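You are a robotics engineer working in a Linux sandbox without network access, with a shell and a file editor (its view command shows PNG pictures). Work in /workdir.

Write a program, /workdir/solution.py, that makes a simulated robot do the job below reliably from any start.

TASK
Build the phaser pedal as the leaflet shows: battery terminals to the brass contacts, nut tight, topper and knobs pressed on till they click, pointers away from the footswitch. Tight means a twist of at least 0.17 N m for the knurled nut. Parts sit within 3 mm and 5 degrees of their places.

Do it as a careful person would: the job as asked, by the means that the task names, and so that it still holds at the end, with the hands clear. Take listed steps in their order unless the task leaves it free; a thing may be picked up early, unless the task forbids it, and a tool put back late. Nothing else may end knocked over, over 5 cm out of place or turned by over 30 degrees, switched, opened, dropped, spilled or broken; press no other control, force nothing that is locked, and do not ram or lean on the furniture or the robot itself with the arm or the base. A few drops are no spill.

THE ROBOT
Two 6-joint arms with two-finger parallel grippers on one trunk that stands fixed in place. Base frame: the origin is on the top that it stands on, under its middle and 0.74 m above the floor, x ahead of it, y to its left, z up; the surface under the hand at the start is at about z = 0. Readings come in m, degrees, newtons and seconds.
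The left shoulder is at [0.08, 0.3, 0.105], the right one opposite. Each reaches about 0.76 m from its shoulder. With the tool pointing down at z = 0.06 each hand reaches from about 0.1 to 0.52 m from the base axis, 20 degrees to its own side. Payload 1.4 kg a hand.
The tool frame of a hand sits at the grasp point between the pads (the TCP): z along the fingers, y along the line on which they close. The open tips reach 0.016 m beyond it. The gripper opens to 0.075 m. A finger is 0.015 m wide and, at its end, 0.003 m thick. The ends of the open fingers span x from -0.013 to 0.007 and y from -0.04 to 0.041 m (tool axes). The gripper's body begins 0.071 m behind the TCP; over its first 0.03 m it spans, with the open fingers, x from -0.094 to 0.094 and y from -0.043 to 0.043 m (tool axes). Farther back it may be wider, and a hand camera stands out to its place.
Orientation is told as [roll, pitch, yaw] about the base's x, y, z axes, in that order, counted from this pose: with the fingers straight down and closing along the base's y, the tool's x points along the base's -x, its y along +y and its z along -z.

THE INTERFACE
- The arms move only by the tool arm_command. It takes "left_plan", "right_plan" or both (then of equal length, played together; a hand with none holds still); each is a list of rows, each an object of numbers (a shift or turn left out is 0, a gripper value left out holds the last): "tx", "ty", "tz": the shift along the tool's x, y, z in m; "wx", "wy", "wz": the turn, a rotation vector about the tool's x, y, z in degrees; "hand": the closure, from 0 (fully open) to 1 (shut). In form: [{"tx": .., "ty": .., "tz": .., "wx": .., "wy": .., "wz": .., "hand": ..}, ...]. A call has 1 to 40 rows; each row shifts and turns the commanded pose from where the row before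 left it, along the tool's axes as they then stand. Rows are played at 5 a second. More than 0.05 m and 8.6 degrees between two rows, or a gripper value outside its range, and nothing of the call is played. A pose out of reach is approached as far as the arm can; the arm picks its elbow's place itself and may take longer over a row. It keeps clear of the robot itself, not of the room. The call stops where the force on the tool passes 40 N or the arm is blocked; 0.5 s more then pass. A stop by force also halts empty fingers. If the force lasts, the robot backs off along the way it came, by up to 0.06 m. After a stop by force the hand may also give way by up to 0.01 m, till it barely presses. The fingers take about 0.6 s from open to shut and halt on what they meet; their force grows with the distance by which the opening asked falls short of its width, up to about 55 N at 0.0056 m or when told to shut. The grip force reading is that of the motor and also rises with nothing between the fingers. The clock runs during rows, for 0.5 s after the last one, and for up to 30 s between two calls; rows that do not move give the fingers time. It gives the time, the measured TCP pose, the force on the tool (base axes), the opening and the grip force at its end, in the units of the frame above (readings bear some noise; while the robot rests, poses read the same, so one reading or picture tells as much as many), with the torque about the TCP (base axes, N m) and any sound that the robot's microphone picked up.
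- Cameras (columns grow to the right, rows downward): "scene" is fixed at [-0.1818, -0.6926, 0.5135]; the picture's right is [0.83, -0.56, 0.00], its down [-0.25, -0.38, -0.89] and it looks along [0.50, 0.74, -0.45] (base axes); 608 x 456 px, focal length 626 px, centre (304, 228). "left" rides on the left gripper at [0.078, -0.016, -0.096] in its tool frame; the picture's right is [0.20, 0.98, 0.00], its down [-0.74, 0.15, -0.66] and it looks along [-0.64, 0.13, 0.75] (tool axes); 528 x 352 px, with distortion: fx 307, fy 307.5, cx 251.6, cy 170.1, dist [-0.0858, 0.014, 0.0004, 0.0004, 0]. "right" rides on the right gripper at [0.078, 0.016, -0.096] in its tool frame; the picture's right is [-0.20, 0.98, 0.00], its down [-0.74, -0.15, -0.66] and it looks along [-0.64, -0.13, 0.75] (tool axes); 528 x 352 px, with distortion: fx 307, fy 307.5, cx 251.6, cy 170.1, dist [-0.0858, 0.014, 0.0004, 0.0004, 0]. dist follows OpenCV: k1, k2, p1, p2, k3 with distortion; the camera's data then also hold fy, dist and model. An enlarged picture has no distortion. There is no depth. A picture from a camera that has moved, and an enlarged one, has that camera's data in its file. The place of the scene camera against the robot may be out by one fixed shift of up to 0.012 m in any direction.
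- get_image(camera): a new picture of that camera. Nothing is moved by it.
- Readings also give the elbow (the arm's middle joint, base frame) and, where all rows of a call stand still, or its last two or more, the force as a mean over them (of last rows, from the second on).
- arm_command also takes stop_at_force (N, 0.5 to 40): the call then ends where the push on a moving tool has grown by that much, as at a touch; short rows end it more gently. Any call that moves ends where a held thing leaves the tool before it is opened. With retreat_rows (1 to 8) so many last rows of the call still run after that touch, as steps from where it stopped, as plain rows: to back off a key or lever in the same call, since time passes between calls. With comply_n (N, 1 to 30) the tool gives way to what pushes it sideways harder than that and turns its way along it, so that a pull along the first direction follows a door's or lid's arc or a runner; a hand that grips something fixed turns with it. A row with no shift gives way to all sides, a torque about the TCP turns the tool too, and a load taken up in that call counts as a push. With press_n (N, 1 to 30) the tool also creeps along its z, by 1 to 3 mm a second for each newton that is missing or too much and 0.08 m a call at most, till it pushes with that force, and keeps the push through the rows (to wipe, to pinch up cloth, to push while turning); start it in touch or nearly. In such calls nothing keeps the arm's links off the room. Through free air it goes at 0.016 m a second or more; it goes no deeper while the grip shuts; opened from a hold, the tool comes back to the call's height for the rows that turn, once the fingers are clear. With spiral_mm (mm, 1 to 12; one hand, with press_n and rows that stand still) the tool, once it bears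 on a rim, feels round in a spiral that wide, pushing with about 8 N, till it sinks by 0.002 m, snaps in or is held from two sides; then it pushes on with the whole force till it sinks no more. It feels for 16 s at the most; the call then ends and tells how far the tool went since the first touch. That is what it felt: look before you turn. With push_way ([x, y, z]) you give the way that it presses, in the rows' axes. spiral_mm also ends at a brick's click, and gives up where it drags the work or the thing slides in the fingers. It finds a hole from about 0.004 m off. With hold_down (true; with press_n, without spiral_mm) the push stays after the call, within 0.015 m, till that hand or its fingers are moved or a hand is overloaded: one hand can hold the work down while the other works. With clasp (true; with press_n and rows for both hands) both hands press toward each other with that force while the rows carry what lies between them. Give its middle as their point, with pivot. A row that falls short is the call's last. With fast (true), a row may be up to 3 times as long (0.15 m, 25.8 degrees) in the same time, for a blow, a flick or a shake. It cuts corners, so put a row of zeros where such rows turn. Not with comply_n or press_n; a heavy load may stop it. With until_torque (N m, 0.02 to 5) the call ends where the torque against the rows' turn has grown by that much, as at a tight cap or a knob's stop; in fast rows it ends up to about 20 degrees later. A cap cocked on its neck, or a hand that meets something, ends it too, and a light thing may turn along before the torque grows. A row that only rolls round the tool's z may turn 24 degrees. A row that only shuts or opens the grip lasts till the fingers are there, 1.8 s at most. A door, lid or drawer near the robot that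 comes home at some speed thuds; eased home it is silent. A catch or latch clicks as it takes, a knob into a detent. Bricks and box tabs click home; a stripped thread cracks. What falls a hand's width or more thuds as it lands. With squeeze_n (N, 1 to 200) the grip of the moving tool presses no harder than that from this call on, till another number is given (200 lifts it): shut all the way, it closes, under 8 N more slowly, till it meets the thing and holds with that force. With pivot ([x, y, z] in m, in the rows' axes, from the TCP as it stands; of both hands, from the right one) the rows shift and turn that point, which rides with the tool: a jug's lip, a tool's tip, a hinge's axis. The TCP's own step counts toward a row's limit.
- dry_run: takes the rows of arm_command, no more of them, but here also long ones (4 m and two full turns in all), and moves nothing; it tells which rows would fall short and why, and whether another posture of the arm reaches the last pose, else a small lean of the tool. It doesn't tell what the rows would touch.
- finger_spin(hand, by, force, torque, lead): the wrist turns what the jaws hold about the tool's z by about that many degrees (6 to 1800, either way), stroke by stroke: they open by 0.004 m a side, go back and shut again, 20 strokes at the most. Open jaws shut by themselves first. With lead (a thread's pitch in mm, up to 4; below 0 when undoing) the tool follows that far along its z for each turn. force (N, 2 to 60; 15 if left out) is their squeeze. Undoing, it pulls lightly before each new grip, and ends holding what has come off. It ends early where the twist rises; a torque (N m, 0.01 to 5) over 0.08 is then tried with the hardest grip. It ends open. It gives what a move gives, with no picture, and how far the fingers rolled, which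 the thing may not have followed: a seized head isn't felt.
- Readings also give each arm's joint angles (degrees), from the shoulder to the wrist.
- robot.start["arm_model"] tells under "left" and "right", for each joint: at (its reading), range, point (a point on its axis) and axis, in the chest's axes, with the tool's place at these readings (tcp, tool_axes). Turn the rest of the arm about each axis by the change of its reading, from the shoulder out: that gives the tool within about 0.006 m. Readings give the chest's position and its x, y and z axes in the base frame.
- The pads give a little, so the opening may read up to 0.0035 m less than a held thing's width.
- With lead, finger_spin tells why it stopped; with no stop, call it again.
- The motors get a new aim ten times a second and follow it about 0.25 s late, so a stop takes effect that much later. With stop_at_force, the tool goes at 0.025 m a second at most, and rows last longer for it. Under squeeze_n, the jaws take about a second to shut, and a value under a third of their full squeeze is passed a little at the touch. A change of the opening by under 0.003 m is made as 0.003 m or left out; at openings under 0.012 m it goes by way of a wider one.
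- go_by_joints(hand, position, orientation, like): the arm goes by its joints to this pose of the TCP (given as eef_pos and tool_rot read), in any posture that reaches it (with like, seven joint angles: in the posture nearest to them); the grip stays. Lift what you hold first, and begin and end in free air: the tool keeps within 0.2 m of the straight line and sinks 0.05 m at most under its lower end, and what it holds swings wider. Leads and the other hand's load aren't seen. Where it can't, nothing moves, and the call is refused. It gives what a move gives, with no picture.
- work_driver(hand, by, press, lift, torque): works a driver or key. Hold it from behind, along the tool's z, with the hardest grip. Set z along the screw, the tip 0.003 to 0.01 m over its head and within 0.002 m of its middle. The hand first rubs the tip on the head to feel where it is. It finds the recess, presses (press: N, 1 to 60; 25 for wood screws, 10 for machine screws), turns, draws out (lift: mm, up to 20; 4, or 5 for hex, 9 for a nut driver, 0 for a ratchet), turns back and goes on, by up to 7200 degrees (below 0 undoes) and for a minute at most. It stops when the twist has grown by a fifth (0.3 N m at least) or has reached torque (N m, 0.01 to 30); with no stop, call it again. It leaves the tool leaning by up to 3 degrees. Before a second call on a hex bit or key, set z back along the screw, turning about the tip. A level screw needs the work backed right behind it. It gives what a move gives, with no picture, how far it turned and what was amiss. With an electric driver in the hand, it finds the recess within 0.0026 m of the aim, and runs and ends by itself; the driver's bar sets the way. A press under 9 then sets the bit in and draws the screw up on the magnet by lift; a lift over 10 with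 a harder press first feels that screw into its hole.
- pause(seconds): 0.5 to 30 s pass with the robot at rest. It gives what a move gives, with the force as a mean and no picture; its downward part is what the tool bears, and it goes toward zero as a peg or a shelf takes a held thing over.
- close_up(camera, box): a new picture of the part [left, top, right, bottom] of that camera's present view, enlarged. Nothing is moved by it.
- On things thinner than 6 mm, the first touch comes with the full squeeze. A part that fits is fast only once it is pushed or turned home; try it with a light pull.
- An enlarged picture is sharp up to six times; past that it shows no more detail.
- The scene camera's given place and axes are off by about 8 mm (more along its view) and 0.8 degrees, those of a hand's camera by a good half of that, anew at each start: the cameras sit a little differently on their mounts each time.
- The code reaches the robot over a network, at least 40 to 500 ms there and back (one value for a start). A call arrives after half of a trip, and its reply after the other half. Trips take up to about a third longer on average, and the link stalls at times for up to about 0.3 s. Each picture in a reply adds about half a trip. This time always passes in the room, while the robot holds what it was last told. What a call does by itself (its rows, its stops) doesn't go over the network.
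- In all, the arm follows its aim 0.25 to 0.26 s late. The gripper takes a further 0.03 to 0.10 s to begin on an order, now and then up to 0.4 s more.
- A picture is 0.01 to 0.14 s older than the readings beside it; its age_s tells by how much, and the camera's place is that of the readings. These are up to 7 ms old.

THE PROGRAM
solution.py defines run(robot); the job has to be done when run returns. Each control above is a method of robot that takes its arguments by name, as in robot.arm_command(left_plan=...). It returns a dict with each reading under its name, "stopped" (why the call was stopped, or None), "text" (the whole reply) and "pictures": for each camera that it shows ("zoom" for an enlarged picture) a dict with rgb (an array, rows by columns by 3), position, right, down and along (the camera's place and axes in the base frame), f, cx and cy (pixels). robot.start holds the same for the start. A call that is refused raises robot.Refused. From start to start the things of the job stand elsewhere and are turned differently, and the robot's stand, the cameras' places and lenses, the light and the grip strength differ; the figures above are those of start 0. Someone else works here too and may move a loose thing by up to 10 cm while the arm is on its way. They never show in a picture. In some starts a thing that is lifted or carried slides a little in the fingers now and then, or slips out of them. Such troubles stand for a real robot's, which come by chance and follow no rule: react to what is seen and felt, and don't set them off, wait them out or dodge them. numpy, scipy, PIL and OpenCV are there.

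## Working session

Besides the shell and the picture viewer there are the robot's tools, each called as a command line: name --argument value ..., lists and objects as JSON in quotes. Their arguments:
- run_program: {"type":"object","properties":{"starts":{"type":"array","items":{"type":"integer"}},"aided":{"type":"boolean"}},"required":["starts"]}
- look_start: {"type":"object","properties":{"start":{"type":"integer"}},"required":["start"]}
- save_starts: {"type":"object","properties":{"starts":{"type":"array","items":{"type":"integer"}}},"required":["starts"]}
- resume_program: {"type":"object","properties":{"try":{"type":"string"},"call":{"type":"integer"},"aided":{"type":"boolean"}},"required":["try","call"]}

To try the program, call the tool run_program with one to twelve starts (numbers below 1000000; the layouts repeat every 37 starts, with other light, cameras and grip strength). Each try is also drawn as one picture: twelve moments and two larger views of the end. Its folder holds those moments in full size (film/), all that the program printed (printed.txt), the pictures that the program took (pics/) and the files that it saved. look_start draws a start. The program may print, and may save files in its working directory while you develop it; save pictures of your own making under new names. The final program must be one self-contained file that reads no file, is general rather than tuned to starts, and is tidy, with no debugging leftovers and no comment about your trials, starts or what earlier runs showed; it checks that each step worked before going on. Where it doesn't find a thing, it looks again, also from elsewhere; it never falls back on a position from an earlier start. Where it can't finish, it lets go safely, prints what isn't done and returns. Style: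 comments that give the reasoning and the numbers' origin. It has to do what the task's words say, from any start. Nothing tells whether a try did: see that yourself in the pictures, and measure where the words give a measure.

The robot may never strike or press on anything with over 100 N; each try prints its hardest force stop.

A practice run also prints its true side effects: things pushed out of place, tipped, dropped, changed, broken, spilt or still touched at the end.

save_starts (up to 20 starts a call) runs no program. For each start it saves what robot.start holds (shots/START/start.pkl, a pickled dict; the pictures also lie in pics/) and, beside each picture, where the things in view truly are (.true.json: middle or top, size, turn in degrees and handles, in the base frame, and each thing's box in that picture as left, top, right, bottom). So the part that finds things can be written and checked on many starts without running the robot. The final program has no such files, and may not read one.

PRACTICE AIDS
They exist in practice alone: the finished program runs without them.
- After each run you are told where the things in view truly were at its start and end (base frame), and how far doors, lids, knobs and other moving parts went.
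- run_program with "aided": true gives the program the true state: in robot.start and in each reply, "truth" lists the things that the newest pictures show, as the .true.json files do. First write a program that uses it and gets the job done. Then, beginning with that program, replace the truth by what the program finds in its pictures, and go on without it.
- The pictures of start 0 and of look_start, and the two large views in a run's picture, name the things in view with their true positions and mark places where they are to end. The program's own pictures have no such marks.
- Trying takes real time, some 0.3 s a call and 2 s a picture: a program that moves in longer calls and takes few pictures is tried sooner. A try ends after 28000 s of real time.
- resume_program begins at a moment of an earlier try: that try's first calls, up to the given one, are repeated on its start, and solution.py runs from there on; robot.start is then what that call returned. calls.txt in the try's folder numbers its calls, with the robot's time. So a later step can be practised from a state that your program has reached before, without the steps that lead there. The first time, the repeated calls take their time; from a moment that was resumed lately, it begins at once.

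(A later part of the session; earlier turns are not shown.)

run_program --starts '[61,65,63,57]'

```text
start 61: the program ran to its end; ended at 644 s after 597 calls; force stops 0; side effects: none; picture: runs/044_start61/film.png
truly, at the start (base frame, m): pedal base middle [0.234, -0.043, 0.034], turned -87.0 degrees; pedal jack middle [0.176, 0.236, 0.016], turned -94.0 degrees; pedal jack middle [0.23, 0.232, 0.016], turned -94.0 degrees; block battery middle [0.29, 0.187, 0.015], turned -94.0 degrees; phaser circuit board middle [0.19, 0.164, 0.032], turned -94.0 degrees; pedal shell middle [0.24, -0.195, 0.027], turned -90.0 degrees; knurled nut middle [0.18, -0.253, 0.011], turned 0.0 degrees; footswitch topper middle [0.21, -0.297, 0.013], turned 0.0 degrees; pointer knob middle [0.24, -0.253, 0.015], turned -90.0 degrees; pointer knob middle [0.27, -0.297, 0.015], turned -90.0 degrees; pointer knob middle [0.3, -0.253, 0.015], turned -90.0 degrees; teal band t-shirt middle [0.463, -0.321, 0.032], its own corners (two of the hem, then the upper outer ends) [[0.384, -0.325, 0.001], [0.456, -0.317, 0.001], [0.512, -0.419, 0.001], [0.408, -0.244, 0.001]], the middle of its top edge [0.547, -0.343, 0.005], 21% lying open; pedal leaflet middle [0.535, 0.26, 0.133], turned -90.0 degrees; pedal hardware board middle [0.24, -0.235, 0.005], turned -90.0 degrees; pedal electronics board middle [0.232, 0.191, 0.008], turned -94.0 degrees; kitchen scale middle [0.23, 0.7, 0.149], turned -90.0 degrees
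truly, at the end (base frame, m): pedal base middle [0.233, -0.043, 0.034], turned -87.0 degrees; phaser circuit board middle [0.105, 0.174, 0.017], turned -40.0 degrees; pedal shell middle [0.24, -0.195, 0.027], turned -90.0 degrees; knurled nut middle [0.18, -0.253, 0.011], turned 0.0 degrees; footswitch topper middle [0.21, -0.297, 0.013], turned 0.0 degrees; pointer knob middle [0.24, -0.253, 0.015], turned -90.0 degrees; pointer knob middle [0.27, -0.297, 0.015], turned -90.0 degrees; pointer knob middle [0.3, -0.253, 0.015], turned -90.0 degrees; pedal electronics board middle [0.231, 0.192, 0.008], turned -94.0 degrees; pedal hardware board middle [0.24, -0.235, 0.005], turned -90.0 degrees; teal band t-shirt middle [0.463, -0.321, 0.032], its own corners (two of the hem, then the upper outer ends) [[0.384, -0.325, 0.001], [0.456, -0.317, 0.001], [0.512, -0.419, 0.001], [0.408, -0.244, 0.001]], the middle of its top edge [0.547, -0.343, 0.005], 21% lying open; pedal leaflet middle [0.535, 0.26, 0.133], turned -90.0 degrees
DROP battery [ -63. -212.]; shift179; battery is no longer where it was; shift179; shift177; shift92; DROP board [-16.  -6.]; shift137; board or its neighbour is no longe; shift144; board or its neighbour is no longe; shift144; board is no longer where it was; left hand was held up on its way; left hand was held up on its way; left hand was held up on its way; shift132; no hand can take board as it lies; left hand was held up on its way; shift141; board is no longer where it was; left hand was held up on its way; left hand was held up on its way
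real 965.4501643180847 cpu 141.669315696

start 65: the program ran to its end; ended at 1102 s after 869 calls; force stops 0; side effects: none; picture: runs/044_start65/film.png
truly, at the start (base frame, m): pedal base middle [0.194, -0.048, 0.034], turned -71.0 degrees; pedal jack middle [0.18, 0.232, 0.016], turned -85.0 degrees; pedal jack middle [0.234, 0.236, 0.016], turned -85.0 degrees; block battery middle [0.301, 0.201, 0.015], turned -85.0 degrees; phaser circuit board middle [0.205, 0.163, 0.032], turned -85.0 degrees; pedal shell middle [0.245, -0.184, 0.027], turned -91.0 degrees; footswitch topper middle [0.214, -0.285, 0.013], turned -1.0 degrees; pointer knob middle [0.244, -0.242, 0.015], turned -91.0 degrees; pointer knob middle [0.274, -0.286, 0.015], turned -91.0 degrees; pointer knob middle [0.304, -0.242, 0.015], turned -91.0 degrees; teal band t-shirt middle [0.463, -0.321, 0.032], its own corners (two of the hem, then the upper outer ends) [[0.384, -0.325, 0.001], [0.456, -0.317, 0.001], [0.512, -0.419, 0.001], [0.408, -0.244, 0.001]], the middle of its top edge [0.547, -0.343, 0.005], 21% lying open; pedal leaflet middle [0.509, 0.251, 0.133], turned -85.0 degrees; pedal hardware board middle [0.245, -0.224, 0.005], turned -91.0 degrees; pedal electronics board middle [0.243, 0.196, 0.008], turned -85.0 degrees; kitchen scale tare button middle [0.144, 0.645, 0.159], slid to -0.0 (shut 0.0, open 0.002); kitchen scale middle [0.23, 0.7, 0.149], turned -90.0 degrees
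truly, at the end (base frame, m): pedal base middle [0.194, -0.048, 0.034], turned -71.0 degrees; pedal shell middle [0.194, -0.048, 0.028], turned -71.0 degrees; pointer knob middle [0.268, -0.357, 0.008], turned 175.0 degrees; pointer knob middle [0.241, -0.046, 0.059], turned -71.0 degrees; pedal electronics board middle [0.243, 0.196, 0.008], turned -85.0 degrees; pedal hardware board middle [0.244, -0.223, 0.005], turned -90.0 degrees; pedal leaflet middle [0.509, 0.251, 0.133], turned -85.0 degrees; teal band t-shirt middle [0.463, -0.321, 0.032], its own corners (two of the hem, then the upper outer ends) [[0.384, -0.325, 0.001], [0.456, -0.317, 0.001], [0.512, -0.419, 0.001], [0.408, -0.244, 0.001]], the middle of its top edge [0.547, -0.343, 0.005], 21% lying open
truly, parts that move: kitchen scale tare button slides from 0 (shut) to 2 (open) mm: -0 at the start, -0 to -0 on the way, -0 at the end; heated propagator lamp switch turns from 0 (shut) to 48 (open) degrees: -0 at the start, -0 to -0 on the way, -0 at the end
second jack is no longer where it ; shift0; shift1; DROP battery [ -70. -149.]; DROP board [-6. 24.]; DROP shell [-17. -22.]; DROP shell [-13.  54.]; the cream knob is nowhere to be seen
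real 1693.0340197086334 cpu 184.875818827

start 63: the program ran to its end; ended at 487 s after 382 calls; force stops 0; side effects: none; picture: runs/044_start63/film.png
truly, at the start (base frame, m): pedal base middle [0.229, -0.019, 0.034], turned -96.0 degrees; pedal jack middle [0.236, 0.282, 0.016], turned -98.0 degrees; pedal jack middle [0.291, 0.274, 0.016], turned -98.0 degrees; block battery middle [0.348, 0.226, 0.015], turned -98.0 degrees; phaser circuit board middle [0.247, 0.209, 0.032], turned -98.0 degrees; pedal shell middle [0.299, -0.159, 0.027], turned -92.0 degrees; knurled nut middle [0.237, -0.215, 0.011], turned -2.0 degrees; footswitch topper middle [0.265, -0.26, 0.013], turned -2.0 degrees; pointer knob middle [0.297, -0.217, 0.015], turned -92.0 degrees; pointer knob middle [0.325, -0.262, 0.015], turned -92.0 degrees; pointer knob middle [0.357, -0.22, 0.015], turned -92.0 degrees; teal band t-shirt middle [0.513, -0.271, 0.032], its own corners (two of the hem, then the upper outer ends) [[0.434, -0.275, 0.001], [0.506, -0.267, 0.001], [0.562, -0.369, 0.001], [0.458, -0.194, 0.001]], the middle of its top edge [0.597, -0.293, 0.005], 21% lying open; pedal electronics board middle [0.29, 0.233, 0.008], turned -98.0 degrees; pedal leaflet middle [0.569, 0.298, 0.133], turned -89.0 degrees; pedal hardware board middle [0.298, -0.199, 0.005], turned -92.0 degrees
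truly, at the end (base frame, m): pedal base middle [0.229, -0.019, 0.034], turned -96.0 degrees; pedal jack middle [0.258, -0.003, 0.017], turned 83.0 degrees; block battery middle [0.209, -0.017, 0.016], turned -97.0 degrees; phaser circuit board middle [0.259, -0.023, 0.044], turned -96.0 degrees; pedal shell middle [0.32, -0.204, 0.035], turned -98.0 degrees; knurled nut middle [0.237, -0.215, 0.011], turned -2.0 degrees; footswitch topper middle [0.299, -0.275, 0.016], turned 41.0 degrees; pointer knob middle [0.315, -0.26, 0.014], turned -166.0 degrees; pointer knob middle [0.333, -0.269, 0.015], turned -67.0 degrees; pointer knob middle [0.364, -0.236, 0.015], turned -77.0 degrees; pedal electronics board middle [0.29, 0.233, 0.008], turned -98.0 degrees; pedal hardware board middle [0.298, -0.199, 0.005], turned -92.0 degrees; pedal leaflet middle [0.569, 0.298, 0.133], turned -89.0 degrees; teal band t-shirt middle [0.513, -0.271, 0.032], its own corners (two of the hem, then the upper outer ends) [[0.434, -0.275, 0.001], [0.506, -0.267, 0.001], [0.562, -0.369, 0.001], [0.458, -0.194, 0.001]], the middle of its top edge [0.597, -0.293, 0.005], 21% lying open
DROP battery [-10.  32.]; DROP board [   7. -111.]; DROP shell [-12. -37.]; DROP shell [ -9. -15.]; the shell is nowhere to be seen
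real 778.5157544612885 cpu 116.984106212

start 57: the program ran to its end; ended at 795 s after 674 calls; force stops 0; side effects: none; picture: runs/044_start57/film.png
truly, at the start (base frame, m): pedal base middle [0.249, -0.037, 0.034], turned -86.0 degrees; pedal jack middle [0.23, 0.281, 0.016], turned -90.0 degrees; pedal jack middle [0.285, 0.281, 0.016], turned -90.0 degrees; block battery middle [0.348, 0.24, 0.015], turned -90.0 degrees; phaser circuit board middle [0.25, 0.21, 0.032], turned -90.0 degrees; pedal shell middle [0.299, -0.153, 0.027], turned -95.0 degrees; knurled nut middle [0.234, -0.205, 0.011], turned -5.0 degrees; footswitch topper middle [0.26, -0.252, 0.013], turned -5.0 degrees; pointer knob middle [0.294, -0.21, 0.015], turned -95.0 degrees; pointer knob middle [0.32, -0.257, 0.015], turned -95.0 degrees; pointer knob middle [0.354, -0.216, 0.015], turned -95.0 degrees; teal band t-shirt middle [0.513, -0.271, 0.032], its own corners (two of the hem, then the upper outer ends) [[0.434, -0.275, 0.001], [0.506, -0.267, 0.001], [0.562, -0.369, 0.001], [0.458, -0.194, 0.001]], the middle of its top edge [0.597, -0.293, 0.005], 21% lying open; pedal electronics board middle [0.29, 0.24, 0.008], turned -90.0 degrees; pedal leaflet middle [0.587, 0.309, 0.133], turned -93.0 degrees; pedal hardware board middle [0.296, -0.193, 0.005], turned -95.0 degrees
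truly, at the end (base frame, m): pedal base middle [0.249, -0.037, 0.034], turned -87.0 degrees; pedal jack middle [0.276, -0.017, 0.017], turned 93.0 degrees; block battery middle [0.23, -0.038, 0.016], turned -87.0 degrees; phaser circuit board middle [0.28, -0.035, 0.044], turned -86.0 degrees; pedal shell middle [0.249, -0.037, 0.028], turned -87.0 degrees; knurled nut middle [0.2, -0.04, 0.053], turned -22.0 degrees; footswitch topper middle [0.2, -0.04, 0.066], turned 4.0 degrees; pointer knob middle [0.282, -0.264, 0.014], turned 0.0 degrees; pointer knob middle [0.32, -0.257, 0.015], turned -95.0 degrees; pointer knob middle [0.268, -0.036, 0.059], turned -94.0 degrees; pedal hardware board middle [0.296, -0.193, 0.005], turned -95.0 degrees; pedal electronics board middle [0.29, 0.24, 0.008], turned -90.0 degrees; teal band t-shirt middle [0.513, -0.271, 0.032], its own corners (two of the hem, then the upper outer ends) [[0.434, -0.275, 0.001], [0.506, -0.267, 0.001], [0.562, -0.369, 0.001], [0.458, -0.194, 0.001]], the middle of its top edge [0.597, -0.293, 0.005], 21% lying open
truly, parts that move: heated propagator warmth selector turns from 0 (shut) to 150 (open) degrees: 0 at the start, 0 to 0 on the way, 0 at the end
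DROP battery [10. -9.]; DROP board [-4. 23.]; shift178; shift102; DROP shell [ -4. -16.]; DROP shell [-17.  43.]; black knob is not in its seat; black knob is not in its seat; black knob is not in its seat; black knob is not in its seat; black knob is not in its seat; black knob is not in its seat
real 1281.4721026420593 cpu 89.974856506
```

```bash
cd /workdir && n=$(grep -n "done topper" runs/044_start57/trace.txt | cut -d: -f1); tail -n +$n runs/044_start57/trace.txt | grep -v " dry \|see base\|see shell\|see circuit\|fingers right" | cut -c1-190 | head -90
```

```text
==> runs/044_start57/trace.txt <==
619 740.4  done topper [ 0.19 -0.07 -0.23 -0.32 -0.19  0.15]
619 740.4 CHECKPOINT done topper at call 619
620 740.4   grip black knob 0 0 14 hold 0
623 745.0    see black knob r245 0.44/0.80 s13 len 150 d[-2.29 -2.04 -0.13 -0.04  0.2  -1.77]
623 745.0    see red knob r245 0.55/0.76 s2 len 158 d[ 0.36 -0.06 -0.96  0.02 -0.08 -0.65]
625 745.0      rival black knob 0.66 s4 -> 0.67 s4 len 151 d[-0.5   0.11  0.54 -0.16  0.27  3.43]
625 745.0    see black knob r247 0.47/0.66 s4 len 151 d[-0.49  0.09  0.49 -0.15  0.3  -0.29]
625 745.0   pick black knob: miss [ -1.17   0.01 -79.86] F -1.3
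627 748.9      rival black knob 0.71 s2 -> 0.80 s10 len 146 d[  0.16   0.32   0.68  -0.18   0.12 -11.63]
627 748.9    see black knob r248 0.47/0.71 s2 len 146 d[ 0.17  0.31  0.67 -0.16  0.12 -0.11]
627 748.9   pick black knob: miss [  1.67   0.23 -19.33] F 0.4
629 750.7      rival black knob 0.72 s3 -> 0.73 s2 len 143 d[-0.5  -0.52  0.62 -0.02  0.09 -3.9 ]
629 750.7    see black knob r249 0.45/0.72 s3 len 144 d[-0.47 -0.52  0.57 -0.01  0.09 -0.02]
629 750.7   pick black knob: miss [1.71 0.92 2.7 ] F -0.8
631 752.6      rival black knob 0.72 s5 -> 0.77 s6 len 143 d[-0.22  0.76  0.25 -0.02  0.06 -9.87]
631 752.6    see black knob r250 0.44/0.72 s5 len 144 d[-0.15  0.73  0.18 -0.01  0.06 -0.1 ]
631 752.6   pick black knob: miss [0.06 0.7  2.02] F 0.1
633 754.4      rival black knob 0.72 s4 -> 0.76 s6 len 143 d[-0.82  0.31  0.27 -0.01  0.06 -9.91]
633 754.4    see black knob r251 0.45/0.72 s4 len 144 d[-0.65  0.26  0.04  0.    0.07 -0.07]
633 754.4   pick black knob: miss [0.33 0.67 1.24] F -1.0
635 756.3      rival black knob 0.71 s1 -> 0.81 s8 len 144 d[ -0.36   0.26   0.32  -0.02   0.07 -11.38]
635 756.3    see black knob r252 0.46/0.71 s1 len 144 d[-0.35  0.25  0.32  0.    0.06 -0.01]
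635 756.3   pick black knob: miss [-0.35  0.2   0.5 ] F -1.3
636 758.3       arm_command squeeze_n=50 F[-1.3  0.   0.2] M[ 0.02 -0.04 -0.04] w14.4 None | 
636 758.3   gripped black knob: opening 14.4
637 758.3      rival black knob 0.63 s2 -> 0.65 s1 len 100 d[-0.62  0.62  1.11 -0.02  0.31 -0.86]
637 758.3    see black knob r253 0.40/0.63 s2 len 99 d[-0.3   0.51  0.6   0.02  0.35 -0.67]
637 758.3   held black knob: [ 0.72 -0.3   1.24 -0.1   0.34  0.43]
640 762.7      rival black knob 0.70 s2 -> 0.77 s14 len 99 d[-0.37  0.09  0.68  0.37 -0.26 -7.03]
640 762.7    see black knob r254 0.46/0.70 s2 len 101 d[-0.21  0.06  0.36  0.19 -0.06 -1.19]
641 762.7    see black knob l255 0.49/0.76 s4 len 56 d[ 0.35  0.24 -0.32 -0.27  0.26 -0.16]
641 762.7   watch black knob: miss [-1.    0.91 41.46 -0.17  0.38 -1.5 ] doubt [0.2  0.17 0.16 0.37 0.29 1.05]
643 765.1      rival black knob 0.71 s3 -> 0.77 s9 len 100 d[-0.49  0.06  0.76  0.3  -0.22 -5.3 ]
643 765.1    see black knob r256 0.47/0.71 s3 len 99 d[-0.08  0.01  0.13  0.07 -0.04 -1.39]
644 765.1    see black knob l257 0.52/0.86 s1 len 54 d[0.05 0.08 0.04 0.02 0.05 0.01]
644 765.1   watch black knob: miss [-0.4   0.13 25.82 -0.14  0.02 -1.61] doubt [0.15 0.12 0.14 0.31 0.24 0.93]
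646 767.5      rival black knob 0.69 s2 -> 0.76 s8 len 100 d[-0.39  0.04  0.59  0.21 -0.03 -4.96]
646 767.5    see black knob r258 0.46/0.69 s2 len 99 d[-0.06 -0.    0.09  0.    0.   -0.94]
647 767.5    see black knob l259 0.53/0.83 s0 len 53 d[ 0.02  0.02 -0.08 -0.01  0.03  0.01]
647 767.5   watch black knob: miss [-0.7  -0.02 14.77 -0.08  0.53 -0.72] doubt [0.17 0.12 0.14 0.29 0.22 0.85]
648 770.5   lowered black knob to 5.9: [ 0.18 -0.93  4.06 -0.03  0.18  0.09] F 0.5
649 772.0   lowered black knob to 1.0: [ 0.41 -0.62  0.63  0.1   0.1   0.1 ] F 2.5
651 773.6      rival black knob 0.73 s5 -> 0.75 s7 len 101 d[-0.91 -0.14  1.2  -0.64  0.21 -4.59]
651 773.6    see black knob r260 0.49/0.73 s5 len 100 d[-0.26 -0.12  0.32 -0.12  0.13 -2.16]
652 773.6    see black knob l261 0.49/0.82 s3 len 53 d[ 0.33  0.18  0.07  0.28  0.07 -0.  ]
652 773.6   watch black knob: miss [ 0.37 -0.69  0.6   0.22  0.27 -1.97] doubt [0.54 0.53 0.16 0.43 0.35 0.98]
652 773.6 CHECKPOINT in black knob at call 652
653 776.3   press 12: F 12.6 [-0.07 -0.49 -0.14  0.24  0.12 -0.47] []
654 777.6       arm_command  F[-1.1 -1.3 14.8] M[ 0.01 -0.13 -0.01] w14.4 None | heard: snap
654 777.6   press 16: F 14.8 [-0.17  0.02 -1.6  -0.19  0.47 -0.27] ['heard: snap']
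658 782.0    see black knob r262 0.53/0.79 s11 len 147 d[-0.11 -0.65  1.8  -0.3  -0.06 -5.38]
659 782.0    see black knob l263 0.52/0.79 s5 len 120 d[ 0.1   0.26  0.35  0.27 -0.32 -0.52]
659 782.0   watch black knob: miss [ 0.04 -0.22 -0.32 -0.09  0.01 -5.97] doubt [0.28 0.23 0.15 0.32 0.32 0.86]
659 782.0   TROUBLE the black knob is not in its seat
659 782.0 CHECKPOINT trouble at call 659
661 784.4    see black knob r264 0.56/0.78 s2 len 149 d[-0.29 -0.04  0.08 -0.06  0.05 -0.51]
662 784.4    see black knob l265 0.53/0.79 s2 len 120 d[-0.03  0.13  0.13  0.11 -0.11 -0.28]
662 784.4   watch black knob: miss [-0.01 -0.16 -0.29 -0.07 -0.03 -6.66] doubt [0.22 0.18 0.12 0.24 0.24 0.64]
662 784.4   TROUBLE the black knob is not in its seat
662 784.4 CHECKPOINT trouble at call 662
664 786.8    see black knob r266 0.54/0.78 s4 len 149 d[-0.4  -0.05  0.05 -0.03 -0.01 -0.11]
665 786.8    see black knob l267 0.53/0.79 s2 len 119 d[-0.04  0.13  0.15  0.06 -0.06 -0.2 ]
665 786.8   watch black knob: miss [-0.06 -0.12 -0.26 -0.07 -0.04 -6.9 ] doubt [0.19 0.15 0.11 0.21 0.2  0.53]
665 786.8   TROUBLE the black knob is not in its seat
665 786.8 CHECKPOINT trouble at call 665
667 789.1    see black knob r268 0.54/0.77 s4 len 149 d[-0.29 -0.05  0.02 -0.02 -0.04 -0.04]
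668 789.1    see black knob l269 0.53/0.78 s2 len 119 d[-0.03  0.11  0.13  0.04 -0.04 -0.15]
668 789.1   watch black knob: miss [-0.09 -0.1  -0.24 -0.05 -0.05 -7.02] doubt [0.18 0.14 0.1  0.19 0.17 0.47]
668 789.1   TROUBLE the black knob is not in its seat
668 789.1 CHECKPOINT trouble at call 668
670 791.5    see black knob r270 0.54/0.78 s7 len 149 d[-0.35 -0.07 -0.    0.   -0.08 -0.  ]
671 791.5    see black knob l271 0.53/0.79 s2 len 119 d[-0.03  0.1   0.11  0.04 -0.03 -0.12]
671 791.5   watch black knob: miss [-0.11 -0.08 -0.23 -0.01 -0.06 -7.08] doubt [0.17 0.13 0.09 0.17 0.16 0.42]
671 791.5   TROUBLE the black knob is not in its seat
671 791.5 CHECKPOINT trouble at call 671
673 793.8    see black knob r272 0.56/0.76 s1 len 149 d[-0.14 -0.06  0.05 -0.   -0.    0.02]
674 793.8    see black knob l273 0.53/0.78 s2 len 119 d[-0.01  0.1   0.11  0.03 -0.02 -0.1 ]
674 793.8   watch black knob: miss [-0.12 -0.06 -0.22 -0.   -0.05 -7.13] doubt [0.16 0.12 0.09 0.16 0.15 0.39]
674 793.8   TROUBLE the black knob is not in its seat
674 793.8 CHECKPOINT trouble at call 674tail: cannot open '856' for reading: No such file or directory
```

```bash
cd /workdir && cat src/f_eyes.py
```

```text
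from d_parts import *
from e_arm import *


# ---------------------------------------------------------------------------------------------
# Seeing: a shape is slid over a picture till it locks on, then fitted in all six freedoms.
# ---------------------------------------------------------------------------------------------

def pixel_rates(picture, camera, at, points):
    """How these points of a thing move in the picture (N x 2 x 6) with each step of its pose."""
    arms = points @ at[:3, :3].T
    local = apply(inv(camera), arms + at[:3, 3])
    slope = np.stack([camera[:3, k] - local[:, k, None] / local[:, 2:] * camera[:3, 2] for k in (0, 1)], 1)
    slope *= picture.f / local[:, 2, None, None]
    return np.concatenate([slope, np.radians(np.cross(arms[:, None], slope))], 2)


class Sighting:
    """One thing in one picture, expected at a pose with a doubt (6 x 6) as the camera sees it."""

    def __init__(self, picture, shape, expected, doubt, screens):
        self.picture, self.shape, self.screens = picture, shape, screens
        self.camera = picture.camera.pose()
        self.expected, self.doubt, self.at = expected, doubt + 1e-6 * np.eye(6), expected
        self.rough, self.match, self.length, self.whole = -1.0, 0.0, 0.0, 1.0

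    def outline(self, spacing=4.0):
        return Outline(self.picture, self.camera, self.shape, self.at, self.screens, spacing)

    def surprise(self):
        step = gap(self.at, self.expected)
        return step @ np.linalg.solve(self.doubt, step)

    def merit(self):
        return self.match - self.surprise() / 400

    def lock(self, most=40):
        """Tries all likely shifts in the picture, for a few likely changes of size and turn."""
        outline = self.outline(5.0)
        if len(outline.points) < 8:
            return self
        some = slice(None, None, 1 + len(outline.points) // 160)
        pixels, weights, normals = outline.pixels[some], outline.weights[some], outline.normals[some]
        rates = pixel_rates(self.picture, self.camera, self.at, outline.points[some])
        shift = rates.mean(0)
        shift_doubt = shift @ self.doubt @ shift.T
        to_step = self.doubt @ shift.T @ np.linalg.inv(shift_doubt)

        # The ways in which the outline may still change once its shift is given, largest first.
        values, vectors = np.linalg.eigh(self.doubt - to_step @ shift @ self.doubt)
        root = vectors * np.sqrt(np.maximum(values, 0))
        across = np.einsum("nk,nkj->nj", normals, rates) @ root
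        _, sizes, ways = np.linalg.svd(across / np.sqrt(len(across)), full_matrices=False)
        # The edge maps forgive 2 pixels, so changes are tried 3 pixels apart.
        grids = [np.arange(-n, n + 1) * 3 / max(size, 1e-6) for size in sizes[:3] for n in [min(int(0.9 * size), 5)]]
        changes = np.stack(np.meshgrid(*grids), -1).reshape(-1, 3)
        changes = changes[np.argsort((changes ** 2).sum(1))[:most]]

        here = shift @ gap(self.at, self.expected)
        reach = np.clip(np.ceil(3.5 * np.sqrt(np.diag(shift_doubt)) / 2), 2, MARGIN).astype(int)
        shifts = 2.0 * np.stack(np.meshgrid(*[np.arange(-n, n + 1) for n in reach]), -1)
        unlikely = np.einsum("...i,ij,...j", shifts + here, np.linalg.inv(shift_doubt), shifts + here)
        maps = self.picture.edge_maps()
        turns = np.round(np.arctan2(normals[:, 1], normals[:, 0]) / np.pi * 8).astype(int) % 8
        self.length = outline.length(self.picture)
        best, share = -np.inf, min(1.0, 2 * self.length / outline.whole) ** 0.5
        for change in changes:
            step = root @ ways[:3].T @ change
            corners = np.clip(np.round((pixels + rates @ step - 0.5) / 2), 0, self.picture.size // 2 - 1)
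            score = np.zeros(unlikely.shape, np.float32)
            for (u, v), turn, weight in zip(corners.astype(int) + MARGIN - reach, turns, weights / weights.sum()):
                score += np.float32(weight) * maps[turn, v:v + len(score), u:u + score.shape[1]]
            # A tenth more of the outline on edges outweighs a pose that is three deviations off.
            score = score * share - (unlikely + change @ change) / 90
            spot = np.unravel_index(score.argmax(), score.shape)
            if score[spot] > best:
                best, best_step = score[spot], step + to_step @ shifts[spot]
        self.rough, self.at = float(best), nudge(self.at, best_step)
        return self

    def fit(self, spreads=(2.5, 1.5, 1.0)):
        """Draws the outline onto the nearest edges, heeding nearer ones (pixels) each round."""
        picture, firmness = self.picture, np.linalg.inv(self.doubt)
        for spread in spreads:
            outline = self.outline()
            if len(outline.points) < 8:
                self.match = self.length = 0.0
                return self
            scale = outline.depth / picture.f       # millimetres a pixel
            spread = np.maximum(spread, 0.15 / scale)
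            outline.find_edges(picture, int(np.ceil(2.5 * spread.max())))
            # An edge is good to a third of a pixel and a tenth of a millimetre, and errs alike along 5 mm.
            worth = np.minimum(4 * scale / 5, 1) / (0.35 ** 2 + (0.1 / scale) ** 2)
            for _ in range(4):
                miss, weight = outline.match(picture.project(self.camera, apply(self.at, outline.points))[0], spread)
                rates = np.einsum("nk,nkj->nj", outline.normals,
                                  pixel_rates(picture, self.camera, self.at, outline.points))
                self.sureness = rates.T @ (rates * (weight * worth)[:, None])
                pull = rates.T @ (weight * worth * miss) + firmness @ gap(self.expected, self.at)
                self.at = nudge(self.at, np.linalg.solve(self.sureness + firmness, pull))
        self.match = weight.sum() / outline.weights.sum()       # the share of the outline that lies on edges
        self.length, self.whole = outline.length(picture), outline.whole
        return self


class Thing(Frame):
    """A part of the kit. It rides on nothing, on a hand or on the pedal's base."""

    def __init__(self, belief, name, kind, arm=None, on=None, seat=None):
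        super().__init__(belief, None, np.eye(4), np.ones(6))
        self.name, self.kind, self.arm = name, kind, arm
        self.on, self.seat = on, seat       # the part that takes it, and its pose there
        self.found = self.fast = self.done = False      # fast: clicked on or on its thread, not to be lifted again
        self.fallen = False                 # whether it may lie any way up
        self.home = self.last = None        # where it was first seen, and where it was when it was lost
        self.awkward = []                   # the poses from which it could not be fitted, though it stood upright

    def goal(self):
        return self.on.pose() @ self.seat

    def corners(self):
        return apply(self.pose(), self.kind.shape.corners())

    def miss(self):
        """The step from its seat to where it is, in the axes of the part that takes it."""
        return gap(inv(self.on.pose()) @ self.pose(), self.seat)

    def lose(self, fallen=False):
        self.hand_to(None, np.ones(6))
        self.found, self.fallen, self.last = False, self.fallen or fallen, self.pose()

    def play(self):
        """How far it may have moved unseen: shoved over the table, slid along the fingers, or settled in its seat."""
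        if self.parent is None:
            return np.array([5, 5, 0, 0, 0, 4])
        return np.array([1.2, 0.4, 4, 1.5, 4, 1.5] if isinstance(self.parent, Arm) else [1.5, 1.5, 2.5, 4, 4, 4])

    def stand(self, at, spread, turn_spread):
        """Starts afresh, upright at about this place and heading: on its tray, or perhaps on the table."""
        height, height_spread = self.kind.stands
        self.put(None, pose((*at[:2, 3], height), yaw_of(at)), [spread, spread, height_spread, 0.15, 0.15, turn_spread])


CUBE = np.array(list(product(np.linspace(-1, 1, 5), repeat=3)))


def likeness(logs, colour):
    """From 0 to 1, how like a colour these are. The spreads cover colour casts, and shadows in brightness."""
    values = np.stack([logs[..., 0] - logs[..., 1], logs[..., 2] - logs[..., 1], logs[..., 1]], -1)
    off = (values[..., None, :] - np.reshape(colour, (-1, 3))) / (0.13, 0.17, 0.45)
    return np.exp(-0.5 * (off ** 2).sum(-1).min(-1)).astype(np.float32)


class Eyes:
    """Finds things in the hand cameras' pictures and keeps the belief up to date with them."""

    GOOD_MATCH = 0.58       # a right fit has 0.7 to 0.85 of its outline on edges, a wrong one 0.2 to 0.5

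    def __init__(self, belief, arms, things):
        self.belief, self.arms, self.things = belief, arms, things

    def others(self, thing):
        return [other for other in self.things if other.found and other is not thing]

    def screens(self, thing):
        """All that may hide a thing. The fingers are taken a little larger, as their shape is known less well."""
        return [(gripper_shape(arm.span()), arm.pose(), 0.8) for arm in self.arms] + \
               [(other.kind.shape, other.pose(), 0.15) for other in self.others(thing)]

    def learn(self, frame, camera, sighting, trust=1.0):
        """Hands a fit to the belief. A distance that is told from a size is no better than that size: 0.1 mm."""
        ray = sighting.at[:3, 3] - sighting.camera[:3, 3]
        flaws = np.diag([0.03, 0.03, 0.03, 0.1, 0.1, 0.1]) ** 2
        flaws[:3, :3] += np.outer(ray, ray) * (0.001 + 0.1 / np.ptp(sighting.shape.corners(), axis=0).max()) ** 2
        firmness = np.linalg.inv(sighting.doubt)
        soften = trust * np.linalg.inv(np.eye(6) + sighting.sureness @ flaws)
        pull = (sighting.sureness + firmness) @ gap(sighting.at, sighting.expected)
        sureness = soften @ sighting.sureness
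        seen = inv(sighting.camera) @ nudge(sighting.expected, np.linalg.solve(sureness + firmness, soften @ pull))
        self.belief.learn(frame.rates_from(camera), sureness, lambda: gap(camera.pose() @ seen, frame.pose()))

    def see_fingers(self, arm, picture):
        """The empty fingers show how the camera sits on its hand."""
        sighting = Sighting(picture, gripper_shape(arm.opening), arm.pose(), arm.doubt_from(arm.camera), [])
        if sighting.lock().fit().match > self.GOOD_MATCH:
            self.learn(arm, arm.camera, sighting, trust=0.1)
        trace(f"   fingers {arm.side} {sighting.match:.2f} s{sighting.surprise():.0f} {gap(arm.camera.local, arm.told_mount)}")  #DEV

    def sight(self, picture, thing, moved=(0,) * 6):
        """Fits a thing where it is believed to be, give or take what it may have moved on its parent.
        None where too little of that place is in view."""
        rates = thing.rates()[:, thing.slot] * moved
        doubt = thing.doubt_from(picture.camera) + rates @ rates.T
        sighting = Sighting(picture, thing.kind.shape, thing.pose(), doubt, self.screens(thing))
        outline = sighting.outline()
        # A small piece will do to follow a thing, but could lock on to something else from farther off.
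        vague = np.sqrt(np.trace(doubt[:3, :3])) > 5
        if outline.length(picture) < max(30, (0.4 if vague else 0.08) * outline.whole):
            return None
        if vague:
            sighting.lock()
        return sighting.lock().fit()

    def see(self, picture, thing):
        """Whether the picture shows a thing about where it is believed to be; None where it cannot tell."""
        sighting = self.sight(picture, thing)
        if sighting is None:
            return None
        # Some edges still match when a thing has been shoved or has slid, so a middling fit has to stand a contest.
        # Not so with a part in the other hand, of which the fingers may leave only a strip in view.
        if sighting.merit() < 0.72 and (thing.parent not in self.arms or thing.parent is picture.camera.parent):
            rival = self.sight(picture, thing, thing.play())
            if rival: trace(f"     rival {thing.name} {sighting.match:.2f} s{sighting.surprise():.0f} -> {rival.match:.2f} s{rival.surprise():.0f} len {rival.length:.0f} d{gap(rival.at, rival.expected)}{' SWITCH' if rival.merit() > max(sighting.merit() + 0.09, self.GOOD_MATCH + 0.04) else ''}")  #DEV
            if rival and rival.merit() > max(sighting.merit() + 0.09, self.GOOD_MATCH + 0.04):
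                thing.loosen(thing.play())
                sighting = rival
        good = bool(sighting.match > self.GOOD_MATCH and sighting.surprise() < 60)
        trace(f"   see {thing.name} {picture.camera.parent.side[0]}{picture.number} {sighting.rough:.2f}/{sighting.match:.2f} s{sighting.surprise():.0f} len {sighting.length:.0f} d{gap(sighting.at, sighting.expected)}{'' if good else ' FAILED'}", picture, sighting)  #DEV
        if good:
            self.learn(thing, picture.camera, sighting)
            if thing.parent is None and thing.last is None:
                thing.home = thing.pose()       # at first sight, the arm's own errors were not yet known
        return good

    def look(self, arm, *things, round_about=None):
        """Takes a picture, enlarged on some points or else on the first thing, and follows the things in it."""
        if round_about is None:
            round_about = things[0].corners()
        margin = 6 + 2 * np.sqrt(np.trace(things[0].doubt_from(arm.camera)[:3, :3]))
        picture = arm.picture(arm.box_round(round_about, margin))
        return [self.see(picture, thing) for thing in things]

    def colour_map(self, picture, thing):
        """For every other pixel: where a thing would be that shows there, how like its colour the pixel is,
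        and how many such pixels make a millimetre. What is out of reach or behind a hand does not count."""
        kind, camera = thing.kind, picture.camera.pose()
        pixels = np.stack(np.meshgrid(*[np.arange(0, n, 2) for n in picture.size]), -1)
        rays = np.dstack([(pixels - picture.centre) / picture.f, np.ones(pixels.shape[:2])]) @ camera[:3, :3].T
        depth = (kind.stands[0] + kind.mark[2] - camera[2, 3]) / np.minimum(rays[..., 2], -1e-3)
        places = camera[:3, 3] + rays * depth[..., None]
        free = (places[..., 0] > 80) & (places[..., 0] < 480) & (np.abs(places[..., 1]) < 430)
        for shape, at, _ in self.screens(thing)[:len(self.arms)]:
            free[free] = ~shape.hides(apply(inv(at), camera[:3, 3]), apply(inv(at), places[free]), 1.0)
        scale = picture.f / np.median(depth[free]) / 2 if free.any() else 1.0
        return places, likeness(picture.log[::2, ::2], kind.colour) * free, scale

    def spots(self, thing, places, like, wide):
        """The places, likeliest first, of patches of a thing's colour that are about so many pixels wide."""
        score = cv2.GaussianBlur(like, (0, 0), wide / 4) - 0.7 * cv2.GaussianBlur(like, (0, 0), wide)
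        # Round things are quick to try, and a cream knob on its pale tray stands out little.
        for _ in range(6 if thing.kind.period else 25):
            spot = np.unravel_index(score.argmax(), score.shape)
            if score[spot] < 0.07:
                return
            cv2.circle(score, spot[::-1], int(wide), 0, -1)
            if all(norm(other.pose()[:2, 3] - places[spot][:2]) > 12 for other in self.others(thing)):
                yield places[spot]

    @staticmethod
    def colours(sighting, at, points):
        """The picture's logarithms at these points of a thing that lies at this pose."""
        return sample(sighting.picture.log, sighting.picture.project(sighting.camera, apply(at, points))[0])

    def pointer_turn(self, kind, sighting):
        """By how much a knob's pointer is turned from its fitted pose; None where no such pointer shows."""
        points = np.stack([ring(0, 0, 17, radius, 120) for radius in (2.5, 3.5, 4.5, 5.5)])
        light = self.colours(sighting, sighting.at, points)[..., 1].mean(0)
        contrast = kind.pointer * (light - np.median(light))
        if contrast.max() < 0.2 or contrast.max() < -1.5 * contrast.min():
            return None
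        weights = np.maximum(contrast - contrast.max() / 2, 0)
        return pose(yaw=np.degrees(np.angle(weights @ np.exp(2j * np.pi * np.arange(120) / 120))))

    def dark_turn(self, kind, sighting):
        """The half turn of a box-like part that puts its dark places where the picture has them; None where the
        faces in view leave that open. Each is set against a place 10 mm along its face, in the same light."""
        corners, eye = kind.shape.corners(), sighting.camera[:3, 3]
        middle, size = corners.mean(0), np.ptp(corners, axis=0)
        points = np.vstack([kind.dark, kind.dark - 10 * np.sign(kind.dark) * (size == size.max())])
        turns = [pose(middle) @ np.diag([x, y, x * y, 1]) @ pose(-middle) for x in (1, -1) for y in (1, -1)]
        scores = []
        for turn in turns:
            at = sighting.at @ turn
            places = apply(at, points)
            shown = sighting.picture.inside(sighting.picture.project(sighting.camera, places)[0])
            # A face that is seen at a glancing angle tells nothing.
            shown &= ~kind.shape.hides(apply(inv(at), eye), apply(inv(at), places + 3 * unit(eye - places)), 0.5)
            for shape, other, _ in sighting.screens:
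                shown &= ~shape.hides(apply(inv(other), eye), apply(inv(other), places), 2.0)
            dark, plain = np.median(self.colours(sighting, at, points[:, None] + CUBE * 1.5)[..., 0], 1).reshape(2, -1)
            trace(f"       d {dark - plain} {shown.astype(int)}", level=4)  #DEV
            scores.append(np.where(dark < plain - 0.3, 1, -1)[shown.reshape(2, -1).all(0)].sum())
        trace(f"       dark {np.array(scores)}", level=3)  #DEV
        return turns[np.argmax(scores)] if max(scores) > max(sorted(scores)[-2], -1) else None

    def identify(self, kind, sighting, share):
        """Whether a fitted thing has its colour over some share, and its marks; these turn the fit the right way."""
        patch = self.colours(sighting, sighting.at, kind.mark + CUBE * kind.patch / 3)
        like = likeness(patch, kind.colour)
        trace(f"       colour {np.quantile(like, [0.75, 0.85, 0.95])} {np.median(patch[np.argsort(-like)[:20]] @ np.array([[1, 0, 0], [-1, -1, 1], [0, 1, 0]]), 0)}", level=3)  #DEV
        turn = np.eye(4)
        if kind.dark:
            turn = self.dark_turn(kind, sighting)
        elif kind.pointer and sighting.at[:3, 2] @ unit(sighting.camera[:3, 3] - sighting.at[:3, 3]) > 0.3:
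            turn = self.pointer_turn(kind, sighting)
        if turn is None or np.quantile(like, 1 - share) < 0.25:
            return False
        if not np.allclose(turn, np.eye(4)):
            sighting.at = sighting.expected = sighting.at @ turn
            sighting.fit()
        return True

    def guesses(self, picture, thing):
        """Fits of a thing, standing upright and turned any way, at the spots of its colour; the best first."""
        kind, screens, fits = thing.kind, self.screens(thing), []
        places, like, scale = self.colour_map(picture, thing)
        for place in self.spots(thing, places, like, kind.patch * scale):
            tries = []
            for turn in np.arange(0, kind.period, 12) if kind.period else [0]:
                at = pose(place, turn) @ pose(-np.array(kind.mark))
                thing.stand(at, kind.patch / 3, 4)
                doubt = thing.doubt_from(picture.camera)
                tries.append(Sighting(picture, kind.shape, thing.pose(), doubt, screens).lock(most=9))
            # A part that is nearly alike when turned gives several peaks; each of them gets a fit.
            rough = np.array([sighting.rough for sighting in tries])
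            fits += [tries[k] for k in np.nonzero(rough >= np.maximum(np.roll(rough, 1), np.roll(rough, -1)))[0]]
        good = []
        for sighting in sorted(fits, key=lambda s: -s.rough)[:7 if kind.period else 12]:
            sighting.lock().fit()
            known = self.identify(kind, sighting, 0.15)
            trace(f"     try {thing.name} {sighting.rough:.2f}/{sighting.match:.2f} {sighting.length / sighting.whole:.2f} {known} {sighting.at[:3, 3]} {yaw_of(sighting.at):.0f}", level=2)  #DEV
            if (known and sighting.match > self.GOOD_MATCH and sighting.length > 0.7 * sighting.whole
                    and tilt_of(sighting.at) < 20):
                good.append(sighting)
        return sorted(good, key=lambda s: -s.match - s.rough)

    def search(self, arm, picture, thing):
        """Looks for a thing anywhere in a picture. What seems to be it is made sure of in an enlargement."""
        thing.found, tried = False, []
        if thing.fallen:
            return self.search_fallen(arm, picture, thing)
        for guess in self.guesses(picture, thing):
            if len(tried) > 1 or any(norm(guess.at[:2, 3] - place) < 15 for place in tried):
                continue
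            tried.append(guess.at[:2, 3])
            near = arm.picture(arm.box_round(apply(guess.at, thing.kind.shape.corners()), 12))
            for best in self.guesses(near, thing)[:1]:
                if best.match > self.GOOD_MATCH + 0.05 and best.rough > 0.25:
                    best.at = best.at @ pose(yaw=wrap(yaw_of(best.at), thing.kind.period or 360) - yaw_of(best.at))
                    thing.stand(best.at, 50, 10)
                    best.expected, best.doubt = thing.pose(), thing.doubt_from(arm.camera)
                    self.learn(thing, arm.camera, best.fit((1.5, 1.0)))
                    trace(f"   found {thing.name} {arm.side[0]}{near.number} {best.rough:.2f}/{best.match:.2f} at {thing.pose()[:3, 3]} {yaw_of(thing.pose()):.1f}", near, best)  #DEV
                    thing.found = True
                    thing.home = thing.pose() if thing.home is None else thing.home
                    return True
        return False

    def floors(self, eye, ray):
        """The heights of what a thing seen along this ray may lie on: table, tray or base plate, or the shell's top."""
        heights = [5.0]
        for other in self.things:
            if other.found and other.kind is SHELL:
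                top = other.pose()[2, 3] + SHELL_HEIGHT
                x, y, _ = apply(inv(other.pose()), eye + ray * (top + 8 - eye[2]) / ray[2])
                heights += [top] * bool(abs(x) < 80 and abs(y) < 37)
        return heights

    def fallen_guesses(self, picture, thing, place):
        """Fits of a thing that lies any way up on the line of sight to a place; the best first."""
        kind, screens, eye = thing.kind, self.screens(thing), picture.camera.pose()[:3, 3]
        points, ray = np.vstack(kind.shape.solids), place - eye
        tries = []
        for floor, tilt, spin, turn in product(self.floors(eye, ray), kind.tilts, range(0, 360, 45), range(0, 360, 15)):
            # It may lean any way on something, but it lies on one of its four sides. Many ways look alike.
            if ((spin % 90 and tilt > 30) or (spin and (tilt % 180 == 0 or kind.period < 360))
                    or (turn and tilt % 180 == 0 and not kind.period)):
                continue
            at = pose(yaw=turn, pitch=tilt) @ pose(yaw=spin) @ pose(-np.array(kind.mark))
            at[:3, 3] += eye + ray * (floor - apply(at, points)[:, 2].min() - eye[2]) / ray[2]
            doubt = np.diag(np.square([kind.patch / 3, kind.patch / 3, 3 + kind.patch / 8, 8, 8, 6]))
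            tries.append(Sighting(picture, kind.shape, at, doubt, screens).lock(most=3))
        good = []
        # Seen edge-on, a part has a short outline, which matches by chance more easily.
        for sighting in sorted(tries, key=lambda s: -s.rough * s.length ** 0.5)[:25]:
            sighting.expected = sighting.at
            sighting.lock().fit((4.0, 2.5, 1.5, 1.0))
            known = tilt_of(sighting.at) < max(kind.tilts) + 25 and self.identify(kind, sighting, 0.06)
            trace(f"     fallen {thing.name} {sighting.rough:.2f}/{sighting.match:.2f} {sighting.length:.0f} {sighting.length / sighting.whole:.2f} {known} {sighting.at[:3, 3]} t{tilt_of(sighting.at):.0f} y{yaw_of(sighting.at):.0f}", level=2)  #DEV
            if known and sighting.match > self.GOOD_MATCH + 0.08 and sighting.length > 0.5 * sighting.whole:
                good.append(sighting)
        # The two ends of a round part on its side look nearly alike; the way it was last left tips the scale.
        lay = np.zeros(2) if thing.last is None else thing.last[:2, 2]
        return sorted(good, key=lambda s: (0.5 - s.match - 0.04 * lay @ s.at[:2, 2]) * s.length)

    def blobs(self, picture, thing, reach):
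        """The middles of the patches of a thing's colour, whatever their shape; the nearest to where it fell first."""
        places, like, scale = self.colour_map(picture, thing)
        blobs = []
        for place in self.spots(thing, places, like, min(thing.kind.patch, 20) * scale):
            for _ in range(4):
                weights = like ** 2 * (np.linalg.norm(places - place, axis=2) < 1.2 * reach)
                place = np.tensordot(weights, places, 2) / (weights.sum() + 1e-9)
            if all(norm(place - other) > reach / 2 for other in blobs):
                blobs.append(place)
        if thing.last is None:
            return blobs
        # What falls on a tray bounces a few centimetres, and someone may move it by ten.
        ways = {norm(place[:2] - thing.last[:2, 3]): place for place in blobs}
        return [ways[way] for way in sorted(ways) if way < 250]

    def search_fallen(self, arm, picture, thing):
        """Looks closely at the likeliest patches for a thing that may lie any way up."""
        reach = np.ptp(thing.kind.shape.corners(), axis=0).max() / 2
        for place in self.blobs(picture, thing, reach)[:2 if thing.kind.period else 4]:
            near = arm.picture(arm.box_round(place[None], reach + 18))
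            for best in self.fallen_guesses(near, thing, place)[:1]:
                thing.put(None, best.at, [50, 50, 10, 10, 10, 10])
                best.expected, best.doubt = thing.pose(), thing.doubt_from(arm.camera)
                self.learn(thing, arm.camera, best.fit((1.5, 1.0)))
                trace(f"   found fallen {thing.name} {arm.side[0]}{near.number} {best.rough:.2f}/{best.match:.2f} at {thing.pose()[:3, 3]} t{tilt_of(thing.pose()):.0f} y{yaw_of(thing.pose()):.1f}", near, best)  #DEV
                thing.found = True
                return True
        return False
```

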